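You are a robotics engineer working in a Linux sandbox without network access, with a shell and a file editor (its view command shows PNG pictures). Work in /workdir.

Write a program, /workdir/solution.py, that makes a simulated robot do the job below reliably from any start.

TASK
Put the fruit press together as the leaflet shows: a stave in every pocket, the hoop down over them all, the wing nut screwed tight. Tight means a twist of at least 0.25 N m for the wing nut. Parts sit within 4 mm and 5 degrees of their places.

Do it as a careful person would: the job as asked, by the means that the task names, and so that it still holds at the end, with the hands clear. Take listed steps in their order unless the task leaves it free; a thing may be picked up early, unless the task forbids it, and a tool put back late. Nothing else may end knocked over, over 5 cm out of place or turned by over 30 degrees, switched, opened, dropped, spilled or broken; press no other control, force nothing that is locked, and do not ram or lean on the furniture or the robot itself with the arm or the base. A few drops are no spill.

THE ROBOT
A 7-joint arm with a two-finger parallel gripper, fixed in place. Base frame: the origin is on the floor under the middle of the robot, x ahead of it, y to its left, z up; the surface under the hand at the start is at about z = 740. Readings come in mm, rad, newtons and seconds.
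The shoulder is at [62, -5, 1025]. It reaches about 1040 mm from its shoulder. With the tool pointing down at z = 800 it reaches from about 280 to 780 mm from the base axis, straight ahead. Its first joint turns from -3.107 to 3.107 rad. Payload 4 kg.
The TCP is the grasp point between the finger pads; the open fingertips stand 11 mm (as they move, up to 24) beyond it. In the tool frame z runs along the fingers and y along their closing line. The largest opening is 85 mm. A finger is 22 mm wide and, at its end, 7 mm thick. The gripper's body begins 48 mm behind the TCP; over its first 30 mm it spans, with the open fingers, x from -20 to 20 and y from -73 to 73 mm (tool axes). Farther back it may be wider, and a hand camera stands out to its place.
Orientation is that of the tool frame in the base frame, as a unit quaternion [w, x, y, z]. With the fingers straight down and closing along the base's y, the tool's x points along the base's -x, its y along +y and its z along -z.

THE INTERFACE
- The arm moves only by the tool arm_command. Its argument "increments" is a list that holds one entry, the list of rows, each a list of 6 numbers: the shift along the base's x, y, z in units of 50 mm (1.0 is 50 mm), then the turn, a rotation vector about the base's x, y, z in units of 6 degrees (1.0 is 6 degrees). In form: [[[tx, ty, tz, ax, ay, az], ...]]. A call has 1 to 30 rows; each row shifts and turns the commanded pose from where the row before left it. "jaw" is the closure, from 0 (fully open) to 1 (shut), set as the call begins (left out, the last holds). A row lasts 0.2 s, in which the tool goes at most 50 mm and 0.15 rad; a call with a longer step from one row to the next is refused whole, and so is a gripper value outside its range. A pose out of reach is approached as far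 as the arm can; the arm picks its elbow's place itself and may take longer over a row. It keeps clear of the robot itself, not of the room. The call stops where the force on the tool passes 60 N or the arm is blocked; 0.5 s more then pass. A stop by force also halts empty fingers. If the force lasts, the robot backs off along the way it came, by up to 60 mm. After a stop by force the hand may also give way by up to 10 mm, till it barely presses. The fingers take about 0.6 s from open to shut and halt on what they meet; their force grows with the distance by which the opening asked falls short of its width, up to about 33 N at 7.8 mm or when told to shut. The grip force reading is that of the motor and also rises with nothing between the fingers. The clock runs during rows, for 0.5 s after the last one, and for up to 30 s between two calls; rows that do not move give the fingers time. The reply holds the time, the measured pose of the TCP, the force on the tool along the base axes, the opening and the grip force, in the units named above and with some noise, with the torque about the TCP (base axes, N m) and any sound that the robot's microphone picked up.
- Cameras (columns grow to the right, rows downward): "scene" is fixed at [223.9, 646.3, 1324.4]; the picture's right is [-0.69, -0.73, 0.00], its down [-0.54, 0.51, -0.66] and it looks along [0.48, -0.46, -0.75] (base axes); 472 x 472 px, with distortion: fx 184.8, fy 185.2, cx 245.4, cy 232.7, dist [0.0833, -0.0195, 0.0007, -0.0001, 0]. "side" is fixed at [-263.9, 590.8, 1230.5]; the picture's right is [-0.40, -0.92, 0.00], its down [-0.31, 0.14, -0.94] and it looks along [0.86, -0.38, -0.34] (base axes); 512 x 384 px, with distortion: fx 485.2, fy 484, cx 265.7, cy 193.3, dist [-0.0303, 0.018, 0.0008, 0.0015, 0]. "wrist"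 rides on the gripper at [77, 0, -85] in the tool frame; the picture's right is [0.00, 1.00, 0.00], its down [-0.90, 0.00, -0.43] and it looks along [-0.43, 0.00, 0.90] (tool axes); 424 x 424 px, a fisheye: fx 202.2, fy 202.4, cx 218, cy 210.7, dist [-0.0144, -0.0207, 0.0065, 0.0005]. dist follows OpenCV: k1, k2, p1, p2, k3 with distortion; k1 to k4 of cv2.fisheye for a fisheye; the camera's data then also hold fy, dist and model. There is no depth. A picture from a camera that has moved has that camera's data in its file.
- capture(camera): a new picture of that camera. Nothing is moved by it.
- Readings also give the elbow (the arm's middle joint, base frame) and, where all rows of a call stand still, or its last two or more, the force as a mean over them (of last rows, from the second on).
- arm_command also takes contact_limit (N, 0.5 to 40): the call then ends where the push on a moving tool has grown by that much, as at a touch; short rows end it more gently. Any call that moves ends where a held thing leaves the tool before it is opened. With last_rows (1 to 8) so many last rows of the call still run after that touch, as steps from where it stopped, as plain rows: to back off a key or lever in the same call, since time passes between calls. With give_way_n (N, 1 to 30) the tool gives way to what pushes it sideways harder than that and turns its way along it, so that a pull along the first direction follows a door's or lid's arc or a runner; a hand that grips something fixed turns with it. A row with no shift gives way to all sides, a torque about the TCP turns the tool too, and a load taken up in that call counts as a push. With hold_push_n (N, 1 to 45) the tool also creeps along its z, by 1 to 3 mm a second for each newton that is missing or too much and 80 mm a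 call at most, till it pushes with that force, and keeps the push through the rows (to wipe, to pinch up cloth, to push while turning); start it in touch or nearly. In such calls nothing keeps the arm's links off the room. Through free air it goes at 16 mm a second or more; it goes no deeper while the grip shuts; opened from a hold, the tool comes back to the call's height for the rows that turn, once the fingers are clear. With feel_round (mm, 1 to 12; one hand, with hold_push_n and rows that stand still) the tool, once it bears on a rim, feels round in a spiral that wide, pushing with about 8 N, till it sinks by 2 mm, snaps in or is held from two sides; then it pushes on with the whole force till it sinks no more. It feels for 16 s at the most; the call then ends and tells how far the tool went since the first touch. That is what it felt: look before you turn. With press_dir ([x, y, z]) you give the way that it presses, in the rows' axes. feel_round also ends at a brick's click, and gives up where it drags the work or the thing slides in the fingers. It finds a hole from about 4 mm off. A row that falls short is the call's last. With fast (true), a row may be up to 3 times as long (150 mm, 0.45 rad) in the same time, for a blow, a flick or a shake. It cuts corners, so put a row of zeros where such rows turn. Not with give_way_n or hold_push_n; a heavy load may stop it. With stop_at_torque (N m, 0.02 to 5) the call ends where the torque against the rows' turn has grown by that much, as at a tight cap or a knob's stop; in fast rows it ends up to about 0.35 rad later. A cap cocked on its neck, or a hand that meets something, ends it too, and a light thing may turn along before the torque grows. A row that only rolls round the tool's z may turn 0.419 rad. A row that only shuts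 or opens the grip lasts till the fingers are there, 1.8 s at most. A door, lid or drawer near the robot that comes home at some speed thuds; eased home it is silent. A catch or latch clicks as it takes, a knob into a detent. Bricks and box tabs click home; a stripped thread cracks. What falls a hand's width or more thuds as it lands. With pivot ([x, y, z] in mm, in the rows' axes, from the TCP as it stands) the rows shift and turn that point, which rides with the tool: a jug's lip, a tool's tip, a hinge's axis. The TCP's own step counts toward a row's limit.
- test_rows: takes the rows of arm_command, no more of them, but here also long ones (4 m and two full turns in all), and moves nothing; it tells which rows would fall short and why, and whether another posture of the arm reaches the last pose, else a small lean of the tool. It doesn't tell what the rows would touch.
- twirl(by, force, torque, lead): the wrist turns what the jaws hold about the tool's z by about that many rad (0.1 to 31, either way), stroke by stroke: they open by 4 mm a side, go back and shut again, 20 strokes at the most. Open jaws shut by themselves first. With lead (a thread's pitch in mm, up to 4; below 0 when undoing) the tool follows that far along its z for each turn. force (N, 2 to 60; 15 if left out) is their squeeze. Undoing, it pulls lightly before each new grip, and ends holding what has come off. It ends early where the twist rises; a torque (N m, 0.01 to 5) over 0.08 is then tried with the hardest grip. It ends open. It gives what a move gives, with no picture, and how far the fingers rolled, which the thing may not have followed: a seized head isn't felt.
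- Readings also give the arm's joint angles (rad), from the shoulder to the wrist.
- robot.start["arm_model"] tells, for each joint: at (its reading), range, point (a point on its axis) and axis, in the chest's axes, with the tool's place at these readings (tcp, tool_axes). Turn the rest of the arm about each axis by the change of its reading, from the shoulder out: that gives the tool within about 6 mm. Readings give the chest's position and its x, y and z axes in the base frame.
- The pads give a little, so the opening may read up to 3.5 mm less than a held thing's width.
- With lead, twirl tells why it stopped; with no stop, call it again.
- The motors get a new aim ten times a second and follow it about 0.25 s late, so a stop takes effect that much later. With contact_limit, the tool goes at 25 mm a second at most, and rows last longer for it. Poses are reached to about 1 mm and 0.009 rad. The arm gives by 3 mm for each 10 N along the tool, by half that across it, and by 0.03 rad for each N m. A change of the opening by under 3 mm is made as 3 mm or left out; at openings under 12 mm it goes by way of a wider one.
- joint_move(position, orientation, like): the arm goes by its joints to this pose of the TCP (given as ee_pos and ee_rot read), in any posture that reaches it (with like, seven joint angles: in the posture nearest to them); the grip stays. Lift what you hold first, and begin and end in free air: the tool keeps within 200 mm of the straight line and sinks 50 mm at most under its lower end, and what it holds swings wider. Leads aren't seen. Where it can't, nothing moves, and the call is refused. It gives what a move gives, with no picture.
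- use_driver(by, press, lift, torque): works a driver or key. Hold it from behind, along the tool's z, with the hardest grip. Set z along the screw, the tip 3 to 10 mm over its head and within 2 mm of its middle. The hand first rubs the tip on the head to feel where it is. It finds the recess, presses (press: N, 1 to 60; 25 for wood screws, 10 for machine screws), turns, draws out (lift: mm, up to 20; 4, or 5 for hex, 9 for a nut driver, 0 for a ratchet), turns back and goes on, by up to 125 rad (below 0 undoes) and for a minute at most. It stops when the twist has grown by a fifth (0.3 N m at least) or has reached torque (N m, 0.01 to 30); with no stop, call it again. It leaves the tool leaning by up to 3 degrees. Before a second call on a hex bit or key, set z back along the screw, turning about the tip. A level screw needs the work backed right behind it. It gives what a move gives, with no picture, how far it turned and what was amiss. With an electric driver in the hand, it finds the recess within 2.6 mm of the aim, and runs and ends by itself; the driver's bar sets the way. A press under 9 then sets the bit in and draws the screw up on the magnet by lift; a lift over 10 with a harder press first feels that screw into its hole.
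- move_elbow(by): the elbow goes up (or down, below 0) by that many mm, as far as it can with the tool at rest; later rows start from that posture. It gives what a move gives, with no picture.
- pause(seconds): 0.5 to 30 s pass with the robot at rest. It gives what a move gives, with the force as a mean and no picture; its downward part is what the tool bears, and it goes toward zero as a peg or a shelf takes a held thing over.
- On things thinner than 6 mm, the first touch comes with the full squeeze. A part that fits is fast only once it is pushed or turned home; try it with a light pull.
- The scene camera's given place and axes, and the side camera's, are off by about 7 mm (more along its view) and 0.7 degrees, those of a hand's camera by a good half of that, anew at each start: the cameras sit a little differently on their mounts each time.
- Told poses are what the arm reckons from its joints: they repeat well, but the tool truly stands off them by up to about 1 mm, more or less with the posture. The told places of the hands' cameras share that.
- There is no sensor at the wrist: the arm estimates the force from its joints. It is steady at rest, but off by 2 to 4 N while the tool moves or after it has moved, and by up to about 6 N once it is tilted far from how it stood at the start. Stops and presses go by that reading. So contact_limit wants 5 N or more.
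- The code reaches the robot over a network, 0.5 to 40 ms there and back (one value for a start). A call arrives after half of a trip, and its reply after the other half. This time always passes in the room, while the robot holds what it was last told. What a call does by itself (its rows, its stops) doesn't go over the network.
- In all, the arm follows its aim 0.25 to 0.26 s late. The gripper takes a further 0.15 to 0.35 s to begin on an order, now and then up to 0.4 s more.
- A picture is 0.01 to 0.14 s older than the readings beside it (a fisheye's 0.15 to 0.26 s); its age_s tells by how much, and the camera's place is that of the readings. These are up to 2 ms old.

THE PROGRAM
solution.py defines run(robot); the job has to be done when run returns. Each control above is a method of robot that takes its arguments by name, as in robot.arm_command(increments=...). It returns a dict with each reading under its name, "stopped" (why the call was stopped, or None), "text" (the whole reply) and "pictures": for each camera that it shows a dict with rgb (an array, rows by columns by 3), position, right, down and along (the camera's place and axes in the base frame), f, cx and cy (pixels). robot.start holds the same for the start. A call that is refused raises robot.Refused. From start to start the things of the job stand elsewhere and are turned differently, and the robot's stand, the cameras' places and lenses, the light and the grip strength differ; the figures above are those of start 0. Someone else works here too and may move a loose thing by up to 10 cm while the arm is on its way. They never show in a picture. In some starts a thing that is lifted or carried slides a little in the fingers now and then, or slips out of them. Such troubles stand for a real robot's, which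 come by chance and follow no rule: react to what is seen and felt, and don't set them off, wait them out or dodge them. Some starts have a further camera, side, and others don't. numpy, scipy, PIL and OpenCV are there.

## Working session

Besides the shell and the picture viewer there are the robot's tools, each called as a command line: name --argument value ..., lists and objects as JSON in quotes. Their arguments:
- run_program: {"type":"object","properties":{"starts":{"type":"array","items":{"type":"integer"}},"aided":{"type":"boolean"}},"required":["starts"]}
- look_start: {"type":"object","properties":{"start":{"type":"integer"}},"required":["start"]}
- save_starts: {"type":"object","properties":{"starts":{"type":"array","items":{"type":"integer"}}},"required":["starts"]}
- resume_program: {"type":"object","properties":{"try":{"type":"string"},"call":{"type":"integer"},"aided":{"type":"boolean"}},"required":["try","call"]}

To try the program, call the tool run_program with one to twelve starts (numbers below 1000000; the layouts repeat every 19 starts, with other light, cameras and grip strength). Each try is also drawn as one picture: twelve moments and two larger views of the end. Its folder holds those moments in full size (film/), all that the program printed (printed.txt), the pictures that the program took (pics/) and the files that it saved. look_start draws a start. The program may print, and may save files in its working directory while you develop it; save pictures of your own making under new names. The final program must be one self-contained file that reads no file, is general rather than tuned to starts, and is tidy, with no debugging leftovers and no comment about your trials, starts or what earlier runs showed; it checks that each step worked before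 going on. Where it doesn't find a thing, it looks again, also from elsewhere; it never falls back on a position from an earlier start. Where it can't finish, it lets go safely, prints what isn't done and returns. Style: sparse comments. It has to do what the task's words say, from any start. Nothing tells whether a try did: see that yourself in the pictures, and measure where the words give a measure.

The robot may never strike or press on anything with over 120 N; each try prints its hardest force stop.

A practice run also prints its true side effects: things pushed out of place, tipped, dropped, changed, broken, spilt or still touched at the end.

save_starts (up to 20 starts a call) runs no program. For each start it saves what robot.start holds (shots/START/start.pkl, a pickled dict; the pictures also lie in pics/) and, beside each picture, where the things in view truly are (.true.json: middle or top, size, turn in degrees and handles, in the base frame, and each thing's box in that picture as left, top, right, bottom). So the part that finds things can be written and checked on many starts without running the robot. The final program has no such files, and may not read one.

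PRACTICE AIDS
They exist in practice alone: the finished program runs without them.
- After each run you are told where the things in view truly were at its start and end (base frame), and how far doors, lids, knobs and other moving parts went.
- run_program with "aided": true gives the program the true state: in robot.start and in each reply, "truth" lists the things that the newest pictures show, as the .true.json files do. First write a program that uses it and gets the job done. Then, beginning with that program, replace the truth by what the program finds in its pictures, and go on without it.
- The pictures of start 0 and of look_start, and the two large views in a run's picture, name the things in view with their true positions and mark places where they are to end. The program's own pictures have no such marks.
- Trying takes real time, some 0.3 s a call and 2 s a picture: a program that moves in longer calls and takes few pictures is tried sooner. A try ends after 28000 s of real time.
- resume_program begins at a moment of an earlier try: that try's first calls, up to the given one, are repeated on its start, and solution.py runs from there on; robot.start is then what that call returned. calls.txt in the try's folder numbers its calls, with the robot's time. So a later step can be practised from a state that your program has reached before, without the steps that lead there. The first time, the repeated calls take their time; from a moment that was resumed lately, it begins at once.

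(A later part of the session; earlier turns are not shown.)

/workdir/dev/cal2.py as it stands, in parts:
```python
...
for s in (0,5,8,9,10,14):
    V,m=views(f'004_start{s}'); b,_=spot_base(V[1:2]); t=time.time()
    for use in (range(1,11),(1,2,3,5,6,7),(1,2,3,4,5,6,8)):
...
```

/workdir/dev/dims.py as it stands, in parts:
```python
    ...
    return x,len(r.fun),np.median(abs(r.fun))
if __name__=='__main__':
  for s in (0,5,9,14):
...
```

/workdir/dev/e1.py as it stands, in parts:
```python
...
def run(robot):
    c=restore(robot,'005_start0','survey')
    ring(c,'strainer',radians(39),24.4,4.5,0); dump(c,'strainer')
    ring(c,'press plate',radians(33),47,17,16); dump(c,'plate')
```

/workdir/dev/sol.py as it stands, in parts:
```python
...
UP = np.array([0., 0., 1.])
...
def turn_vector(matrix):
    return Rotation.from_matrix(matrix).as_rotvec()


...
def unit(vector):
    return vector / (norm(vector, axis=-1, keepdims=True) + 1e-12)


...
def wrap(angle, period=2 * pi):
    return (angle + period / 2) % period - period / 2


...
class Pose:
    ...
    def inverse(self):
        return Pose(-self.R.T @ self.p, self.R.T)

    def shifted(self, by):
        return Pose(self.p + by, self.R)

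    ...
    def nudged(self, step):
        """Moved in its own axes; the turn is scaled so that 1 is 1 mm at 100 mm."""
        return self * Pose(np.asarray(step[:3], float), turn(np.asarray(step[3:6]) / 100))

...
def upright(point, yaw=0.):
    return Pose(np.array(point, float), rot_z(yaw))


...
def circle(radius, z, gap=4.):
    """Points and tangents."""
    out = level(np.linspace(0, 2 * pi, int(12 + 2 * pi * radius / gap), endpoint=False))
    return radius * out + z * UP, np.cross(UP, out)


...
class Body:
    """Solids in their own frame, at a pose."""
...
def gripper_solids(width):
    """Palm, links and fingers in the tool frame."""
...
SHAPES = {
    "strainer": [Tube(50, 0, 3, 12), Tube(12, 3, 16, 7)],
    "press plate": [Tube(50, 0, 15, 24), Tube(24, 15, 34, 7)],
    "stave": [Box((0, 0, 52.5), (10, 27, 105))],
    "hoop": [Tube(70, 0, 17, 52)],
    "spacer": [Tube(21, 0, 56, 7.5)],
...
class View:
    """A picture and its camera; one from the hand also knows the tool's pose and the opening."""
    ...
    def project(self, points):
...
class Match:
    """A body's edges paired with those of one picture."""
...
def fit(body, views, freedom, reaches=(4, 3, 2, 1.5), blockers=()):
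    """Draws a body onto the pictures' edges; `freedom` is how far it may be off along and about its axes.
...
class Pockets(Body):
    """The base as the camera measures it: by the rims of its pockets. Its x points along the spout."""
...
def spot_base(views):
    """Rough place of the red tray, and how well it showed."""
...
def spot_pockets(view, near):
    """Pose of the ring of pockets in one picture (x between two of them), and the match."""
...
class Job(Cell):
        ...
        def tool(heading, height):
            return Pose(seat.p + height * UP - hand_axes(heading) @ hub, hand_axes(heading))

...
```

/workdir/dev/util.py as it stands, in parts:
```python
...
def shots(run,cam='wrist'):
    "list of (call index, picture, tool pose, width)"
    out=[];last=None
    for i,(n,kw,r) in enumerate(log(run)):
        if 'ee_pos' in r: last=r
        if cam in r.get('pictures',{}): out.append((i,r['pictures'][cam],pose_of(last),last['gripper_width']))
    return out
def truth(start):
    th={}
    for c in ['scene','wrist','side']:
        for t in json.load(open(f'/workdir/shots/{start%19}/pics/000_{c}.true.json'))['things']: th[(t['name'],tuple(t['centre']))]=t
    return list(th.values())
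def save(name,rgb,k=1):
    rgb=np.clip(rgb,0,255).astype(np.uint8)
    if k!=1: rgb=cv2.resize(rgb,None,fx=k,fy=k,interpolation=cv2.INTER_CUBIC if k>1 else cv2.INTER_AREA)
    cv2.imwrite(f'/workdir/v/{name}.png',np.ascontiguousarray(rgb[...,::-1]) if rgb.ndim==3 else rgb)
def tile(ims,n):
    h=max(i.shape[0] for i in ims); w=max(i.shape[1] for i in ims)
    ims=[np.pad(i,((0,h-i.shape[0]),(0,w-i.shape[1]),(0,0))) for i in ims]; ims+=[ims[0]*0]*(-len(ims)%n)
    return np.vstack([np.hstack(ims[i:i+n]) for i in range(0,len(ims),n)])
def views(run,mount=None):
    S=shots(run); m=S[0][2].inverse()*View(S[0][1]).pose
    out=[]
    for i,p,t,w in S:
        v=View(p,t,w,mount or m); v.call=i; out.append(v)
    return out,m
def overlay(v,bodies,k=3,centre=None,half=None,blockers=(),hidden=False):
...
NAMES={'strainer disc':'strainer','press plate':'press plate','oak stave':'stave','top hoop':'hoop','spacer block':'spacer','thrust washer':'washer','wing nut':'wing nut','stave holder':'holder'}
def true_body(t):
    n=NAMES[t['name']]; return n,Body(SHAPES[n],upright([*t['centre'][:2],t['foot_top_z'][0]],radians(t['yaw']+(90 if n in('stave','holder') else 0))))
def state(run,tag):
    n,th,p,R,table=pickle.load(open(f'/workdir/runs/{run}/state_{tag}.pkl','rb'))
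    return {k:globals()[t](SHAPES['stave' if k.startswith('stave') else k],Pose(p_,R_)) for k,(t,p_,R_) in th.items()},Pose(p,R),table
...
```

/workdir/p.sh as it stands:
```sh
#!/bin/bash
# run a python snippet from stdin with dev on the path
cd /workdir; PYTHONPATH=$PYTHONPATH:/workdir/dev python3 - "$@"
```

```bash
cd /workdir && ./p.sh <<'E'
from util import *
def cal(views, mount, near, zs, fs):
    f0=views[0].focal.copy(); c0=views[0].centre.copy()
    spotted = [(view, *spot_pockets(view, near)) for view in views]
    spotted = [(view, pose) for view, pose, score in spotted if score > .45]
    first = spotted[0][1]
    matches = []
    for view, pose in spotted:
        guess = Pockets(SHAPES["base"], upright(pose.p, first.yaw + wrap(pose.yaw - first.yaw, pi / 5)))
        matches.append(Match(view, fit(guess, [view], (9, 9, 9, 0, 0, 9), (2.5, 2, 1.5))[0], 1.5))
    def residuals(x):
        base = first.nudged([x[0], x[1], 0, 0, 0, x[2]])
        for view in views:
            view.pose = (view.tool * mount.nudged(x[3:9])).shifted(x[9] * UP); view.focal=f0*(1+x[11]/100)
        misses = [match.weights * (match.misses(base) + x[10]) for match in matches]
        return np.concatenate(misses + [x[3:10] / [20, 20, 20, 4, 4, 4, zs],[x[11]/fs]])
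    r = least_squares(residuals, least_squares(residuals, np.zeros(12)).x, loss="cauchy", f_scale=.3); x=r.x
    residuals(x)
    return x,r.cost,len(spotted)
for run in ['012_start1','012_start2','012_start3','012_start4','012_start6']:
  for zs,fs in [(2,.001),(.01,.001),(.01,5),(5,5)]:
    V,m0=views(run); near=spot_base(V[:1])[0]; V=V[1:8]
    x,c,n=cal(V,m0,near,zs,fs)
    T=[true_body(t) for t in truth(int(run[9:])) if t['name'] in NAMES]; e=[]
    for nme,b in T:
        if nme in('strainer','press plate','spacer','washer','wing nut','hoop'):
            s,sh=fit(b,V,(4,4,4,0,0,0)); e.append(s.pose.p-b.pose.p)
    print(run,n,zs,fs,x[3:],round(c,1),np.mean(e,0),np.std(e,0))
E
```

```text
012_start1 7 2 0.001 [ 0.62  1.79 -7.01  0.07 -0.47 -0.2   0.59 -0.26 -0.  ] 12.0 [ 0.18 -0.19  0.67] [0.32 0.48 0.52]
012_start1 7 0.01 0.001 [ 0.63  2.78 -7.38  0.29 -0.47 -0.21  0.   -0.27 -0.  ] 12.8 [ 0.3  -0.27  0.42] [0.46 0.44 0.64]
012_start1 7 0.01 5 [ 0.72  2.77 -6.59  0.29 -0.5  -0.21  0.   -0.27 -0.2 ] 12.4 [ 0.31 -0.3   0.55] [0.46 0.43 0.61]
012_start1 7 5 5 [ 0.65  1.89 -6.84  0.1  -0.48 -0.2   0.52 -0.26 -0.05] 12.0 [ 0.2  -0.21  0.67] [0.33 0.47 0.54]
012_start2 7 2 0.001 [ 1.8   3.95  4.69 -0.28  0.49 -0.05  0.77 -0.21 -0.  ] 14.4 [ 0.11  0.13 -0.69] [0.66 0.44 0.47]
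012_start2 7 0.01 0.001 [ 1.81  5.16  4.21 -0.01  0.49 -0.06  0.   -0.21 -0.  ] 15.7 [ 0.15  0.1  -1.09] [0.68 0.51 0.56]
012_start2 7 0.01 5 [ 1.93  5.18  5.23  0.    0.45 -0.06  0.   -0.21 -0.26] 14.9 [ 0.11  0.08 -0.81] [0.64 0.57 0.55]
012_start2 7 5 5 [ 1.84  4.12  4.94 -0.24  0.48 -0.05  0.66 -0.21 -0.08] 14.3 [ 0.11  0.12 -0.67] [0.65 0.47 0.48]
012_start3 6 2 0.001 [ -1.81   4.05 -13.18   0.47   0.89  -0.77  -2.94  -0.41  -0.  ] 19.1 [-0.89  0.89 -0.03] [0.47 0.81 0.88]
012_start3 6 0.01 0.001 [ -2.66  -0.16 -11.58  -0.42   1.15  -0.98  -0.    -0.38   0.  ] 26.6 [-0.54  0.99  0.6 ] [0.38 0.6  0.79]
012_start3 6 0.01 5 [ -1.31  -0.09 -15.44  -0.39   0.76  -0.97  -0.    -0.39   1.05] 24.8 [-0.63  1.18 -0.74] [0.69 0.44 1.01]
012_start3 6 5 5 [ -1.85   4.12 -13.05   0.49   0.9   -0.77  -2.98  -0.41  -0.04] 19.0 [-0.86  0.86 -0.02] [0.51 0.82 0.92]
012_start4 7 2 0.001 [-1.51  1.31 -4.37 -0.59  0.02 -0.15  0.47 -0.43 -0.  ] 13.9 [ 0.06 -0.08 -0.13] [0.27 0.57 0.7 ]
012_start4 7 0.01 0.001 [-1.52  2.1  -4.65 -0.41  0.03 -0.16  0.   -0.43 -0.  ] 14.4 [ 0.1  -0.16 -0.36] [0.32 0.57 0.82]
012_start4 7 0.01 5 [-1.31  2.1  -3.04 -0.4  -0.03 -0.16 -0.   -0.43 -0.42] 12.3 [ 0.05 -0.2  -0.07] [0.29 0.68 0.74]
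012_start4 7 5 5 [-1.29  2.44 -2.95 -0.32 -0.04 -0.16 -0.2  -0.43 -0.47] 12.2 [ 0.05 -0.23 -0.12] [0.31 0.69 0.79]
012_start6 6 2 0.001 [ 3.44  4.4   4.37  0.81  0.19 -0.55 -0.38 -0.43  0.  ] 14.8 [ 0.43 -0.41 -0.85] [0.6  0.46 1.14]
012_start6 6 0.01 0.001 [ 3.46  3.77  4.57  0.67  0.17 -0.53 -0.   -0.42  0.  ] 15.0 [ 0.39 -0.39 -0.69] [0.54 0.47 1.07]
012_start6 6 0.01 5 [ 2.98  3.88  3.27  0.7   0.32 -0.5  -0.   -0.42  0.4 ] 14.3 [ 0.54 -0.42 -1.03] [0.51 0.49 0.99]
012_start6 6 5 5 [ 2.98  3.9   3.27  0.7   0.32 -0.5  -0.01 -0.42  0.39] 14.3 [ 0.54 -0.42 -1.03] [0.52 0.49 0.99]
```

```bash
cd /workdir && ./p.sh <<'E'
from util import *
ims=[]
for run in ['012_start1','012_start3','012_start4','012_start6']:
    th,m,table=state(run,'survey'); V,m0=views(run,m)
    v=V[2]; w=[s[3] for s in shots(run)][2]; print(w)
    g=gripper_solids(w); b=Body([g[1],g[5]],v.tool)
    im=overlay(v,[b],k=5,hidden=True)
    c=(v.project(v.tool([0,0,0]))*5).astype(int); print(c/5)
    ims.append(im[c[1]-200:c[1]+200,c[0]-650:c[0]+650])
save('t',tile(ims,1))
E
```

```text
85.1
[217.2 263. ]
85.1
[220.  258.8]
85.1
[221.  264.6]
85.2
[209.2 264.4]
```

View /workdir/v/t.png

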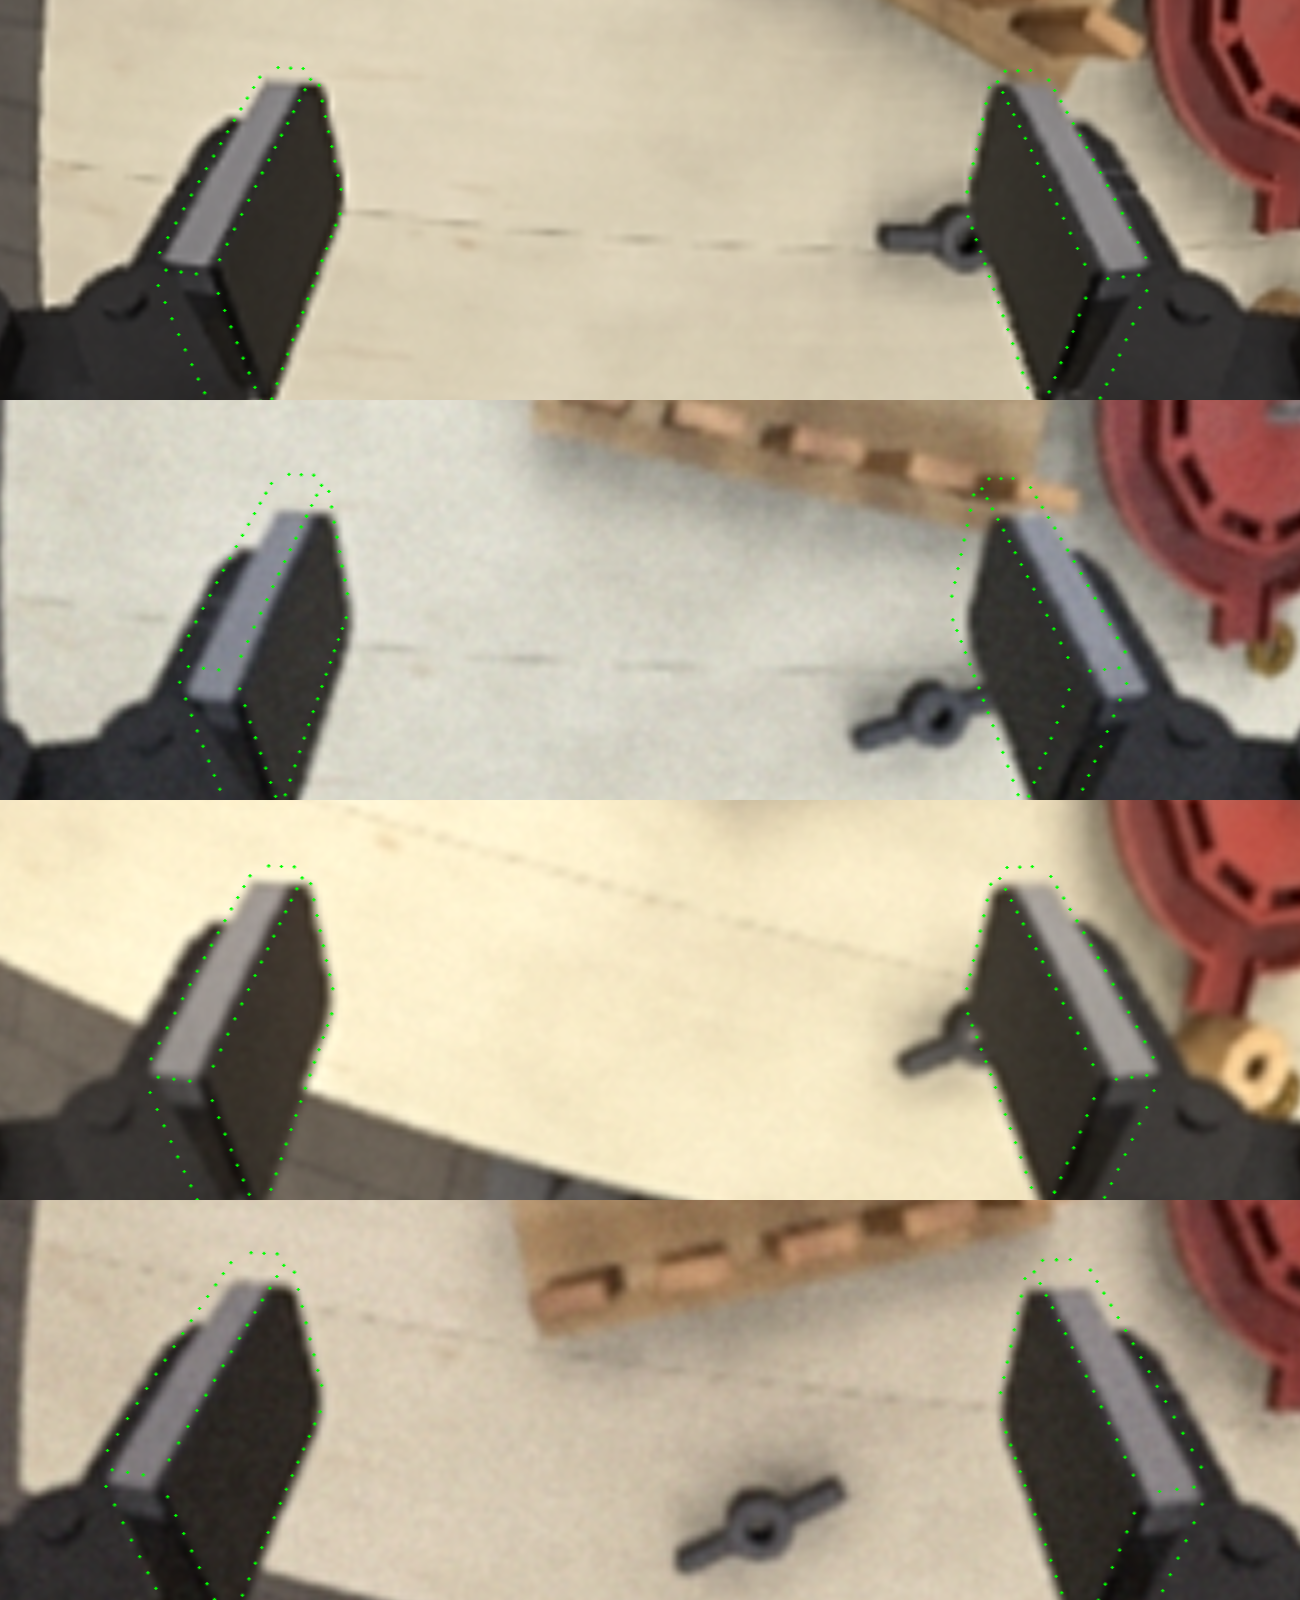

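```bash
cd /workdir && cat > dev/cal3.py <<'E'
from util import *
import copy
class Fingers(Pockets):
    G=[42.5,11.,11.,6.5,37.5]
    def edges(self,eye):
        g,tip,h,t,L=self.G
        A,B,C,D,E,F=np.array([(h,-g-t,tip),(h,-g,tip),(-h,-g,tip),(-h,-g,tip-L),(h,-g,tip-L),(h,-g-t,tip-L)])
        P=[];T=[]
        for a,b,n in ((D,C,8),(C,B,6),(B,A,3),(B,E,8),(E,F,3)):
            s=(np.arange(n)+1.5)[:,None]/(n+2); P.append(a+s*(b-a)); T.append(np.tile(unit(b-a),(n,1)))
        P,T=np.concatenate(P),np.concatenate(T)
        return np.r_[P,P*[1,-1,1]],np.r_[T,-T*[1,-1,1]]
def prep(run):
    V,m0=views(run); near=spot_base(V[:1])[0]; V=V[1:8]
    spotted = [(view, *spot_pockets(view, near)) for view in V]
    spotted = [(view, pose) for view, pose, score in spotted if score > .45]
    first = spotted[0][1]; matches = []
    for view, pose in spotted:
        guess = Pockets(SHAPES["base"], upright(pose.p, first.yaw + wrap(pose.yaw - first.yaw, pi / 5)))
        matches.append(Match(view, fit(guess, [view], (9, 9, 9, 0, 0, 9), (2.5, 2, 1.5))[0], 1.5))
    pic=dict(shots(run)[1][1]); pic['rgb']=np.sort([v.rgb for v in V],0)[-2]
    I=upright([0,0,0]); fv=View(pic); fv.pose=m0
    f,sh=fit(Fingers([],I),[fv],(9,9,9,1,1,1),(9,6,4,3,2,1.5))
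    fm=Match(fv,f,1.5); print(run,round(sh,2),f.pose.p,len(fm.points))
    return V,m0,first,matches,fv,fm,f
if __name__=='__main__':
    D=[prep(r) for r in ['012_start1','012_start2','012_start3','012_start4','012_start6','005_start0']+[f'004_start{s}' for s in (5,8,9,10,14)]]
    I=upright([0,0,0])
    def res(X):
        Fingers.G=X[:5]; P=Fingers([],I).edges(0)[0]; out=[]
        for (V,m0,first,matches,fv,fm,f),x in zip(D,X[5:].reshape(-1,12)):
            base = first.nudged([x[0], x[1], 0, 0, 0, x[2]]); m=m0.nudged(x[3:9])
            for v in V: v.pose=(v.tool*m).shifted(x[9]*UP)
            fv.pose=m; fm.points=P
            out+=[k.weights*(k.misses(base)+x[10]) for k in matches]+[2*fm.weights*(fm.misses(I)+x[11]),x[3:10]/[20,20,20,4,4,4,2],[(x[11]-x[10])*3]]
        return np.concatenate(out)
    X=np.r_[Fingers.G,np.zeros(12*len(D))]
    X=least_squares(res,X,max_nfev=8).x; X=least_squares(res,X,loss='cauchy',f_scale=.3,max_nfev=25).x
    print(X[:5]); print(X[5:].reshape(-1,12)[:,3:]); res(X)
    print([round(float(np.std(d[5].misses(I))),2) for d in D]); print(np.mean([d[5].misses(I) for d in D],0))
    save('t',tile([overlay(d[4],[Fingers([],I)],4,hidden=True)[900:1250,350:1400] for d in D[:6]],2),.8)
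E
time python3 dev/cal3.py
```

```text
012_start1 0.62 [-0.01  0.04  6.53] 56
012_start2 0.6 [ 5.7  -2.06 -2.52] 56
012_start3 0.66 [-2.5   1.68  8.73] 56
012_start4 0.67 [0.87 1.58 3.68] 56
012_start6 0.67 [ 4.71 -3.89 -4.16] 56
005_start0 0.71 [ 4.71 -1.62 -1.35] 56
004_start5 0.49 [-1.84 -1.12 -2.92] 56
004_start8 0.5 [ 0.8   1.13 -2.43] 56
004_start9 0.62 [-1.26  3.89  2.94] 56
004_start10 0.61 [-2.64 -1.92 -4.2 ] 56
004_start14 0.6 [ 4.4   1.09 -7.95] 56
[43.08 12.48 12.31 -1.44 39.99]
[[  0.07   2.01  -7.02   0.13  -0.33  -0.14   0.49  -0.27  -0.19]
 [  1.47   3.67   4.8   -0.35   0.57  -0.01   0.84  -0.21  -0.15]
 [ -3.76   2.61 -12.71   0.14   1.37  -0.38  -2.34  -0.4   -0.2 ]
 [ -1.68   1.28  -4.03  -0.57   0.07  -0.13   0.62  -0.43  -0.44]
 [  3.49   2.34   4.87   0.3    0.16  -0.52   0.33  -0.42  -0.49]
 [  1.32   2.3    2.27  -0.59   0.39   0.94   0.74  -0.47  -0.41]
 [  3.91  -5.49  -5.15   0.27  -0.06   0.69   0.36  -0.47  -0.41]
 [  3.29  -4.99 -11.07  -0.55   0.78   1.05  -0.25  -0.41  -0.22]
 [ -3.3   -0.65  -3.45  -0.39  -0.41   0.05   0.83  -0.3   -0.2 ]
 [  2.2   -4.82   2.27  -0.48  -0.09   0.22  -0.17  -0.23  -0.33]
 [ -2.53  -0.01   8.34   0.17   0.92  -0.07   0.72  -0.26  -0.23]]
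[0.6, 1.67, 2.14, 1.14, 1.19, 0.6, 4.14, 8.59, 1.39, 1.3, 1.27]
[ 0.27  0.31  0.27  0.3   0.29  0.27  0.28  0.31  0.29  0.4   0.28  0.35  0.37  0.59  2.76  2.38  2.64  0.92  1.13  1.12  1.11  1.11  1.16  1.18  1.15  0.88  0.85  0.93
  2.29  2.35  2.27  1.98  2.14  2.14  2.14  1.85  2.24  2.35  2.38  2.5   2.32  2.67  2.43  2.66  2.58 -0.93 -0.92 -1.03 -0.46 -0.74 -0.39 -0.37  0.4   1.38  1.54  1.5 ]
real	0m26.884s
user	0m32.119s
sys	0m0.620s
```

```bash
cd /workdir && ./p.sh <<'E'
from cal3 import *
ims=[]
for r in ['012_start1','012_start3','004_start5','004_start8']:
    V,m0,first,matches,fv,fm,f=prep(r)
    im=overlay(fv,[f],5,hidden=True)
    for u in (fm.pixels+.5)*5-.5: cv2.circle(im,tuple(np.round(u*16).astype(int)),24,(255,0,0),-1,cv2.LINE_AA,4)
    ims.append(im[1130:1560,430:1750]); print(fm.misses(f.pose))
save('t',tile(ims,1),.8)
E
```

```text
012_start1 0.62 [-0.01  0.04  6.53] 56
[-1.24 -1.12 -1.41 -1.15 -1.27 -0.98 -1.14 -1.09 -0.6  -0.28 -0.58 -0.34 -0.75 -0.09 -1.58 -1.47 -0.7  -0.14 -0.23 -0.29 -0.22 -0.4  -0.33 -0.41 -0.4   0.18  0.24  0.16
 -0.09 -0.02 -0.42 -0.32 -0.27 -0.35 -0.3  -0.46 -0.28  0.01 -0.12 -0.04 -0.37  0.19 -0.03 -0.9   0.75 -0.62 -0.86 -1.21 -1.35 -1.31 -1.45 -1.57  1.5  -0.05  0.03  0.11]
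012_start3 0.66 [-2.5   1.68  8.73] 56
[-0.74 -0.81 -0.54 -0.48 -0.62 -0.37 -0.32 -0.26 -0.09  0.04 -0.23 -0.19 -0.33 -0.08  1.37  1.37 -0.22 -0.91 -0.63 -0.76 -0.78 -0.81 -0.65 -0.52 -0.49  0.12  0.13 -0.07
  0.13 -0.03 -0.12 -0.15 -0.45 -0.45 -0.48 -0.66 -0.22 -0.13 -0.19 -0.2  -0.06  0.2   1.37  1.5  -1.45 -1.12 -1.12 -1.18 -1.37 -1.55  1.5   1.5   1.38  0.03  0.04  0.17]
004_start5 0.49 [-1.84 -1.12 -2.92] 56
[-0.16 -0.12  0.03 -0.18 -0.08 -0.07 -0.15 -0.1   0.15  0.23  0.25  0.32  0.34  1.05  1.5  -1.17 -1.22  0.83  0.    0.01 -0.02  0.02 -0.02  0.02 -0.03 -0.26 -0.1  -0.21
  1.5  -0.38 -0.65 -0.81 -0.8   0.59  0.71 -1.31  0.66  0.12  0.17  1.5   1.5   0.31 -1.13 -0.59 -0.09  0.26 -0.23 -0.6   1.5   1.5   1.5   1.5   1.5   1.5   1.37  1.37]
004_start8 0.5 [ 0.8   1.13 -2.43] 56
[ 0.16  0.14  0.11  0.27  0.32 -0.03  0.15  0.34 -0.06 -0.17  0.09 -0.03  0.07  0.42 -0.17 -0.26  0.49  0.25  0.16  0.33  0.07  0.33 -0.05  0.2   0.18  0.44 -0.27  0.06
 -1.34  1.5   1.62 -0.71  1.37  0.33  0.91 -0.01  0.23  1.5   1.5   1.5  -0.6   1.5  -0.33 -0.21  1.62  0.47  1.62  1.38 -0.12 -0.01  0.03 -0.15 -0.18 -0.11  1.62  0.1 ]
```

View /workdir/v/t.png

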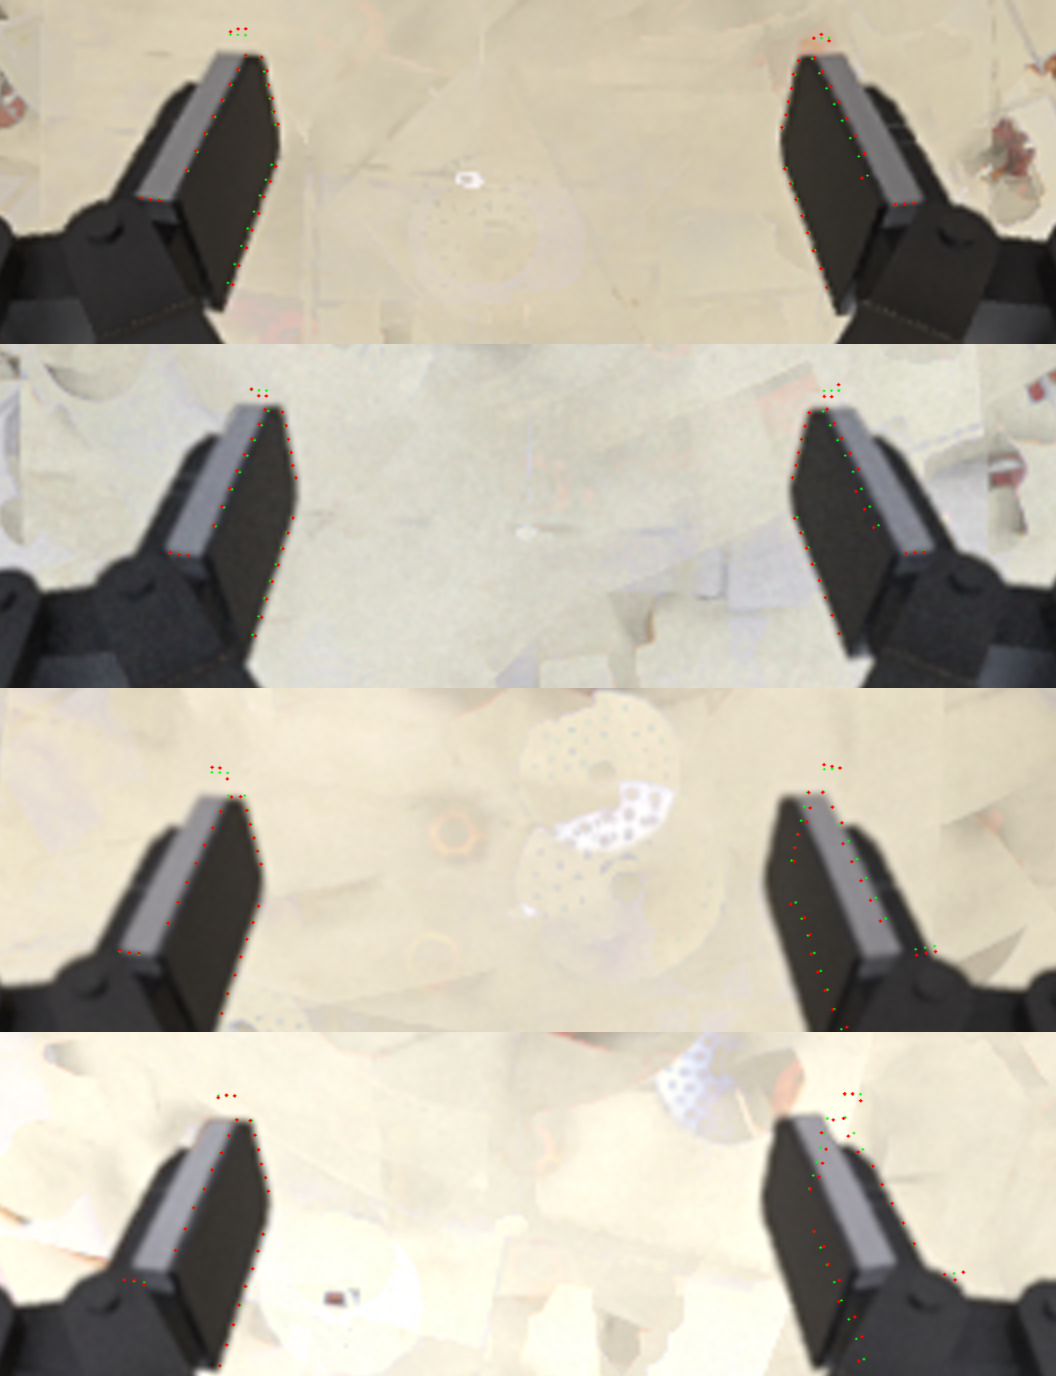

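```bash
cd /workdir && cat > dev/cal3.py <<'E'
from util import *
class Fingers(Pockets):
    G=[42.5,9.,11.,7,36.,2.5]
    def edges(self,eye):
        g,tip,h,t,L,r=self.G
        A,B,C,D,E,F,H=np.array([(h,-g-t,tip),(h,-g,tip),(-h,-g,tip),(-h,-g,tip-L),(h,-g-r,tip-L),(h,-g-t,tip-L),(h,-g-r,tip)])
        P=[];T=[]
        for a,b,n in ((D,C,8),(C,B,6),(B,A,4),(H,E,8),(E,F,3)):
            s=(np.arange(n)+1.5)[:,None]/(n+2); P.append(a+s*(b-a)); T.append(np.tile(unit(b-a),(n,1)))
        P,T=np.concatenate(P),np.concatenate(T)
        return np.r_[P,P*[1,-1,1]],np.r_[T,-T*[1,-1,1]]
I=upright([0,0,0])
def prep(run):
    V,m0=views(run); near=spot_base(V[:1])[0]; V=V[1:8]
    spotted = [(view, *spot_pockets(view, near)) for view in V]
    spotted = [(view, pose) for view, pose, score in spotted if score > .45]
    first = spotted[0][1]; matches = []
    for view, pose in spotted:
        guess = Pockets(SHAPES["base"], upright(pose.p, first.yaw + wrap(pose.yaw - first.yaw, pi / 5)))
        matches.append(Match(view, fit(guess, [view], (9, 9, 9, 0, 0, 9), (2.5, 2, 1.5))[0], 1.5))
    pic=dict(shots(run)[1][1]); pic['rgb']=np.sort([v.rgb for v in V],0)[-2]
    fv=View(pic); fv.pose=m0
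    return [V,m0,first,matches,fv,None]
if __name__=='__main__':
    D=[prep(r) for r in ['012_start1','012_start2','012_start3','012_start4','012_start6','005_start0']+[f'004_start{s}' for s in (5,8,9,10,14)]]
    def res(X):
        Fingers.G=X[:6]; P=Fingers([],I).edges(0)[0]; out=[(X[:6]-G0)/[.3,3,1,1,3,2]]
        for (V,m0,first,matches,fv,fm),x in zip(D,X[6:].reshape(-1,12)):
            base = first.nudged([x[0], x[1], 0, 0, 0, x[2]]); m=m0.nudged(x[3:9])
            for v in V: v.pose=(v.tool*m).shifted(x[9]*UP)
            fv.pose=m
            out+=[k.weights*(k.misses(base)+x[10]) for k in matches]+[x[3:10]/[20,20,20,4,4,4,zs],[(x[11]-x[10])*3]]
            if fm: fm.points=P; out+=[2*fm.weights*(fm.misses(I)+x[11])]
        return np.concatenate(out)
    G0=np.array(Fingers.G); X=np.r_[G0,np.zeros(12*len(D))]; zs=.1
    X=least_squares(res,X,max_nfev=8).x; res(X); zs=1
    for reach in (6,4,2.5,1.5):
        for d in D: d[5]=Match(d[4],Fingers([],I),reach)
        X=least_squares(res,X,loss='cauchy',f_scale=reach/5,max_nfev=12).x; res(X); print(X[:6])
    print(X[6:].reshape(-1,12)[:,3:])
    print([round(float(np.std(d[5].misses(I))),2) for d in D]); print(np.mean([d[5].misses(I) for d in D],0))
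    save('t',tile([overlay(d[4],[Fingers([],I)],4,hidden=True)[900:1250,350:1400] for d in D[:6]],2),.8)
E
time python3 dev/cal3.py
```

```text
[41.86  9.51  9.72  6.94 34.88  3.11]
[41.82  9.49  9.67  6.99 34.75  3.17]
[41.8   9.53  9.68  6.99 34.76  3.18]
[41.8   9.69  9.68  7.   34.77  3.21]
[[  0.05   1.95  -7.13   0.1   -0.33  -0.13   0.44  -0.26  -0.28]
 [  1.44   3.53   4.85  -0.39   0.58  -0.01   0.88  -0.21  -0.13]
 [ -3.66   2.46 -12.72   0.1    1.35  -0.43  -2.3   -0.4   -0.34]
 [ -1.67   1.33  -4.13  -0.56   0.07  -0.14   0.56  -0.43  -0.51]
 [  3.38   2.34   4.97   0.31   0.19  -0.5    0.37  -0.42  -0.41]
 [  1.33   2.19   2.3   -0.62   0.39   0.93   0.77  -0.47  -0.43]
 [  4.01  -5.88  -5.49   0.14  -0.08   0.64   0.13  -0.47  -0.57]
 [  2.59  -4.04 -10.82  -0.28   0.95   1.12  -0.25  -0.41  -0.55]
 [ -3.23  -0.66  -3.5   -0.4   -0.43   0.05   0.8   -0.3   -0.28]
 [  2.12  -4.84   2.61  -0.47  -0.07   0.22   0.05  -0.23  -0.27]
 [ -2.56  -0.18   8.37   0.12   0.93  -0.07   0.74  -0.26  -0.21]]
[0.16, 0.16, 1.37, 0.17, 0.17, 0.17, 0.13, 0.2, 0.19, 0.15, 0.15]
[0.31 0.36 0.33 0.36 0.32 0.38 0.36 0.37 0.46 0.49 0.41 0.45 0.42 0.45 0.68 0.67 0.45 0.25 0.43 0.44 0.42 0.42 0.41 0.43 0.47 0.43 0.51 0.52 0.53 0.38 0.39 0.37 0.36
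 0.39 0.37 0.38 0.39 0.6  0.59 0.6  0.55 0.61 0.57 0.86 0.87 0.69 0.55 0.38 0.37 0.3  0.34 0.31 0.36 0.39 0.38 0.6  0.81 0.79]
real	0m39.151s
user	0m48.103s
sys	0m0.643s
```

```bash
cd /workdir && ./p.sh <<'E'
from cal3 import *
Fingers.G=[41.8,9.7,9.7,7,34.8,3.2]
V,m0,first,matches,fv,_=prep('012_start3')
best=max((fit(Fingers([],I.shifted(m0.R@np.array(d,float))),[fv],(9,9,9,.5,.5,.5),(4,3,2,1.5)) for d in itertools.product((-4,0,4),(-4,0,4),(0,5,10))),key=lambda r:r[1])
m=best[0].pose.inverse()*m0; d=m0.inverse()*m; print(best[1],d.p,turn_vector(d.R)*100)
ims=[]
for v in V:
    v.pose=v.tool*m; p,s=spot_pockets(v,first.p)
    b,sh=fit(Pockets(SHAPES['base'],p),[v],(9,9,9,0,0,9),(2.5,2,1.5)); print(v.call,round(s,2),b.pose.p,np.degrees(wrap(b.pose.yaw,pi/5)).round(2),round(sh,2))
for k in matches: print(k.view.call,k.weights.mean().round(2),len(k.points))
L=log('012_start3')
for v in V: print(v.call,L[v.call][2]['pictures']['wrist'].get('age_s'),L[v.call-1][0],L[v.call-1][2]['joint angles'],L[v.call-1][2]['time'],L[v.call][2].get('time'), L[v.call][2]['pictures']['wrist']['position'],(v.tool*m0).p)
E
```

```text
0.8487244546749722 [-2.22  1.3  -9.51] [ 0.42  0.2  -0.55]
3 0.77 [637.33 246.27 788.67] 8.84 0.89
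6 0.62 [637.11 241.38 780.88] 8.94 0.85
9 0.63 [639.63 247.7  789.18] 8.71 0.83
12 0.76 [638.89 241.66 788.85] 8.5 0.84
15 0.7 [638.93 240.26 788.55] 8.47 0.82
18 0.72 [638.01 238.49 790.11] 9.03 0.79
21 0.76 [634.6  240.44 787.47] 8.43 0.83
3 1.0 196
9 1.0 98
12 1.0 191
15 1.0 192
18 1.0 191
21 1.0 191
3 0.215 arm_command [0.415, 0.065, 0.033, 1.691, -0.01, 0.859, 0.019] 9.0 None [ 537.4  195.9 1230.5] [ 537.22  197.44 1230.53]
6 0.231 arm_command [0.93, 0.192, -0.023, 1.637, 0.093, 0.796, -0.175] 12.5 None [ 403.5  443.7 1199.5] [ 403.14  445.08 1199.57]
9 0.204 arm_command [-0.08, 0.311, 0.019, 1.532, -0.059, 0.691, 0.087] 16.9 None [ 681.6  -47.1 1199.8] [ 682.14  -45.55 1199.81]
12 0.211 arm_command [0.384, 0.62, 0.031, 1.084, -0.012, 1.438, -1.534] 23.5 None [ 608.1  129.7 1100.4] [ 609.56  130.51 1099.97]
15 0.225 arm_command [0.291, 0.515, 0.014, 1.398, -0.11, 1.084, -2.548] 28.3 None [ 518.4  114.2 1050.5] [ 518.68  114.06 1050.08]
18 0.221 arm_command [0.646, 0.459, -0.021, 1.695, 0.759, 0.719, 1.747] 42.8 None [ 479.7  260.  1000.4] [ 479.02  259.98 1000.  ]
21 0.212 arm_command [0.396, 0.63, -0.037, 1.066, 0.023, 1.45, 1.536] 46.9 None [ 541.2  295.1 1100.6] [ 540.61  295.73 1100.44]
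```

```bash
cd /workdir && ./p.sh <<'E'
from cal3 import *
Fingers.G=[41.8,9.7,9.7,7,34.8,3.2]
for run in ['012_start3','012_start6','012_start1']:
  V,m0,first,matches,fv,_=prep(run)
  best=max((fit(Fingers([],I.shifted(m0.R@np.array(d,float))),[fv],(9,9,9,.5,.5,.5),(4,3,2,1.5)) for d in itertools.product((-4,0,4),(-4,0,4),(-6,0,5,10))),key=lambda r:r[1])
  fm=Match(fv,best[0],1.5)
  for zs,wf in ((1,2),(1,6),(.01,2)):
    def res(x):
        base = first.nudged([x[0], x[1], 0, 0, 0, x[2]]); m=m0.nudged(x[3:9])
        for v in V: v.pose=(v.tool*m).shifted(x[9]*UP)
        fv.pose=m
        return np.concatenate([k.weights*(k.misses(base)+x[10]) for k in matches]+[x[3:10]/[20,20,20,4,4,4,zs],wf*fm.weights*(fm.misses(I)+x[10])])
    x=least_squares(res,np.zeros(11)).x; res(x); print(run,x[3:],fm.misses(I).std().round(2))
  base=first.nudged([x[0], x[1], 0, 0, 0, x[2]])
  for v in V:
    b,sh=fit(Pockets(SHAPES['base'],base),[v],(9,9,9,0,0,9),(2.5,2,1.5)); print(v.call,b.pose.p-base.p,round(sh,2))
E
```

```text
012_start3 [ -3.87   0.63 -10.62  -0.23   1.41  -0.54  -1.24  -0.44] 0.36
012_start3 [ -4.18   0.84 -10.08  -0.1    1.53  -0.83  -0.96  -0.46] 0.18
012_start3 [ -3.92   0.74 -10.57  -0.09   1.44  -0.57  -0.    -0.42] 0.33
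3 [ 0.54  0.92 -3.01] 0.89
6 [ 1.21 -2.95 -5.13] 0.85
9 [ 1.56  5.12 -7.62] 0.84
12 [-0.54  0.82 -2.78] 0.84
15 [ 0.56  1.09 -1.68] 0.82
18 [ 1.3  -0.89 -0.81] 0.8
21 [ 0.17  0.3  -2.1 ] 0.83
012_start6 [ 3.38  2.34  4.94  0.31  0.19 -0.51  0.34 -0.43] 0.17
012_start6 [ 3.39  2.33  4.99  0.31  0.18 -0.5   0.38 -0.41] 0.17
012_start6 [ 3.34  2.31  4.92  0.27  0.21 -0.54  0.   -0.44] 0.18
3 [ 0.35  0.42 -4.65] 0.88
6 [ 3.11 -1.81 -4.26] 0.84
9 [ 0.1   2.81 -7.44] 0.83
12 [ 0.49  0.72 -2.83] 0.81
15 [ 0.98  1.1  -2.26] 0.8
18 [ 1.47  0.29 -2.05] 0.77
21 [ 0.36 -0.29 -2.28] 0.82
012_start1 [ 0.05  1.97 -7.17  0.11 -0.33 -0.14  0.46 -0.27] 0.15
012_start1 [ 0.02  1.98 -7.29  0.11 -0.33 -0.16  0.46 -0.3 ] 0.14
012_start1 [ 0.03  1.93 -7.22  0.06 -0.32 -0.15  0.   -0.27] 0.15
3 [ 0.2   0.04 -1.97] 0.93
6 [ 0.17 -0.1  -0.23] 0.93
9 [ 0.29  1.95 -3.64] 0.92
12 [ 0.15  0.52 -1.33] 0.93
15 [ 0.61  0.16 -0.74] 0.92
18 [ 0.42  0.01 -1.01] 0.88
21 [ 0.21 -0.1  -0.58] 0.91
```

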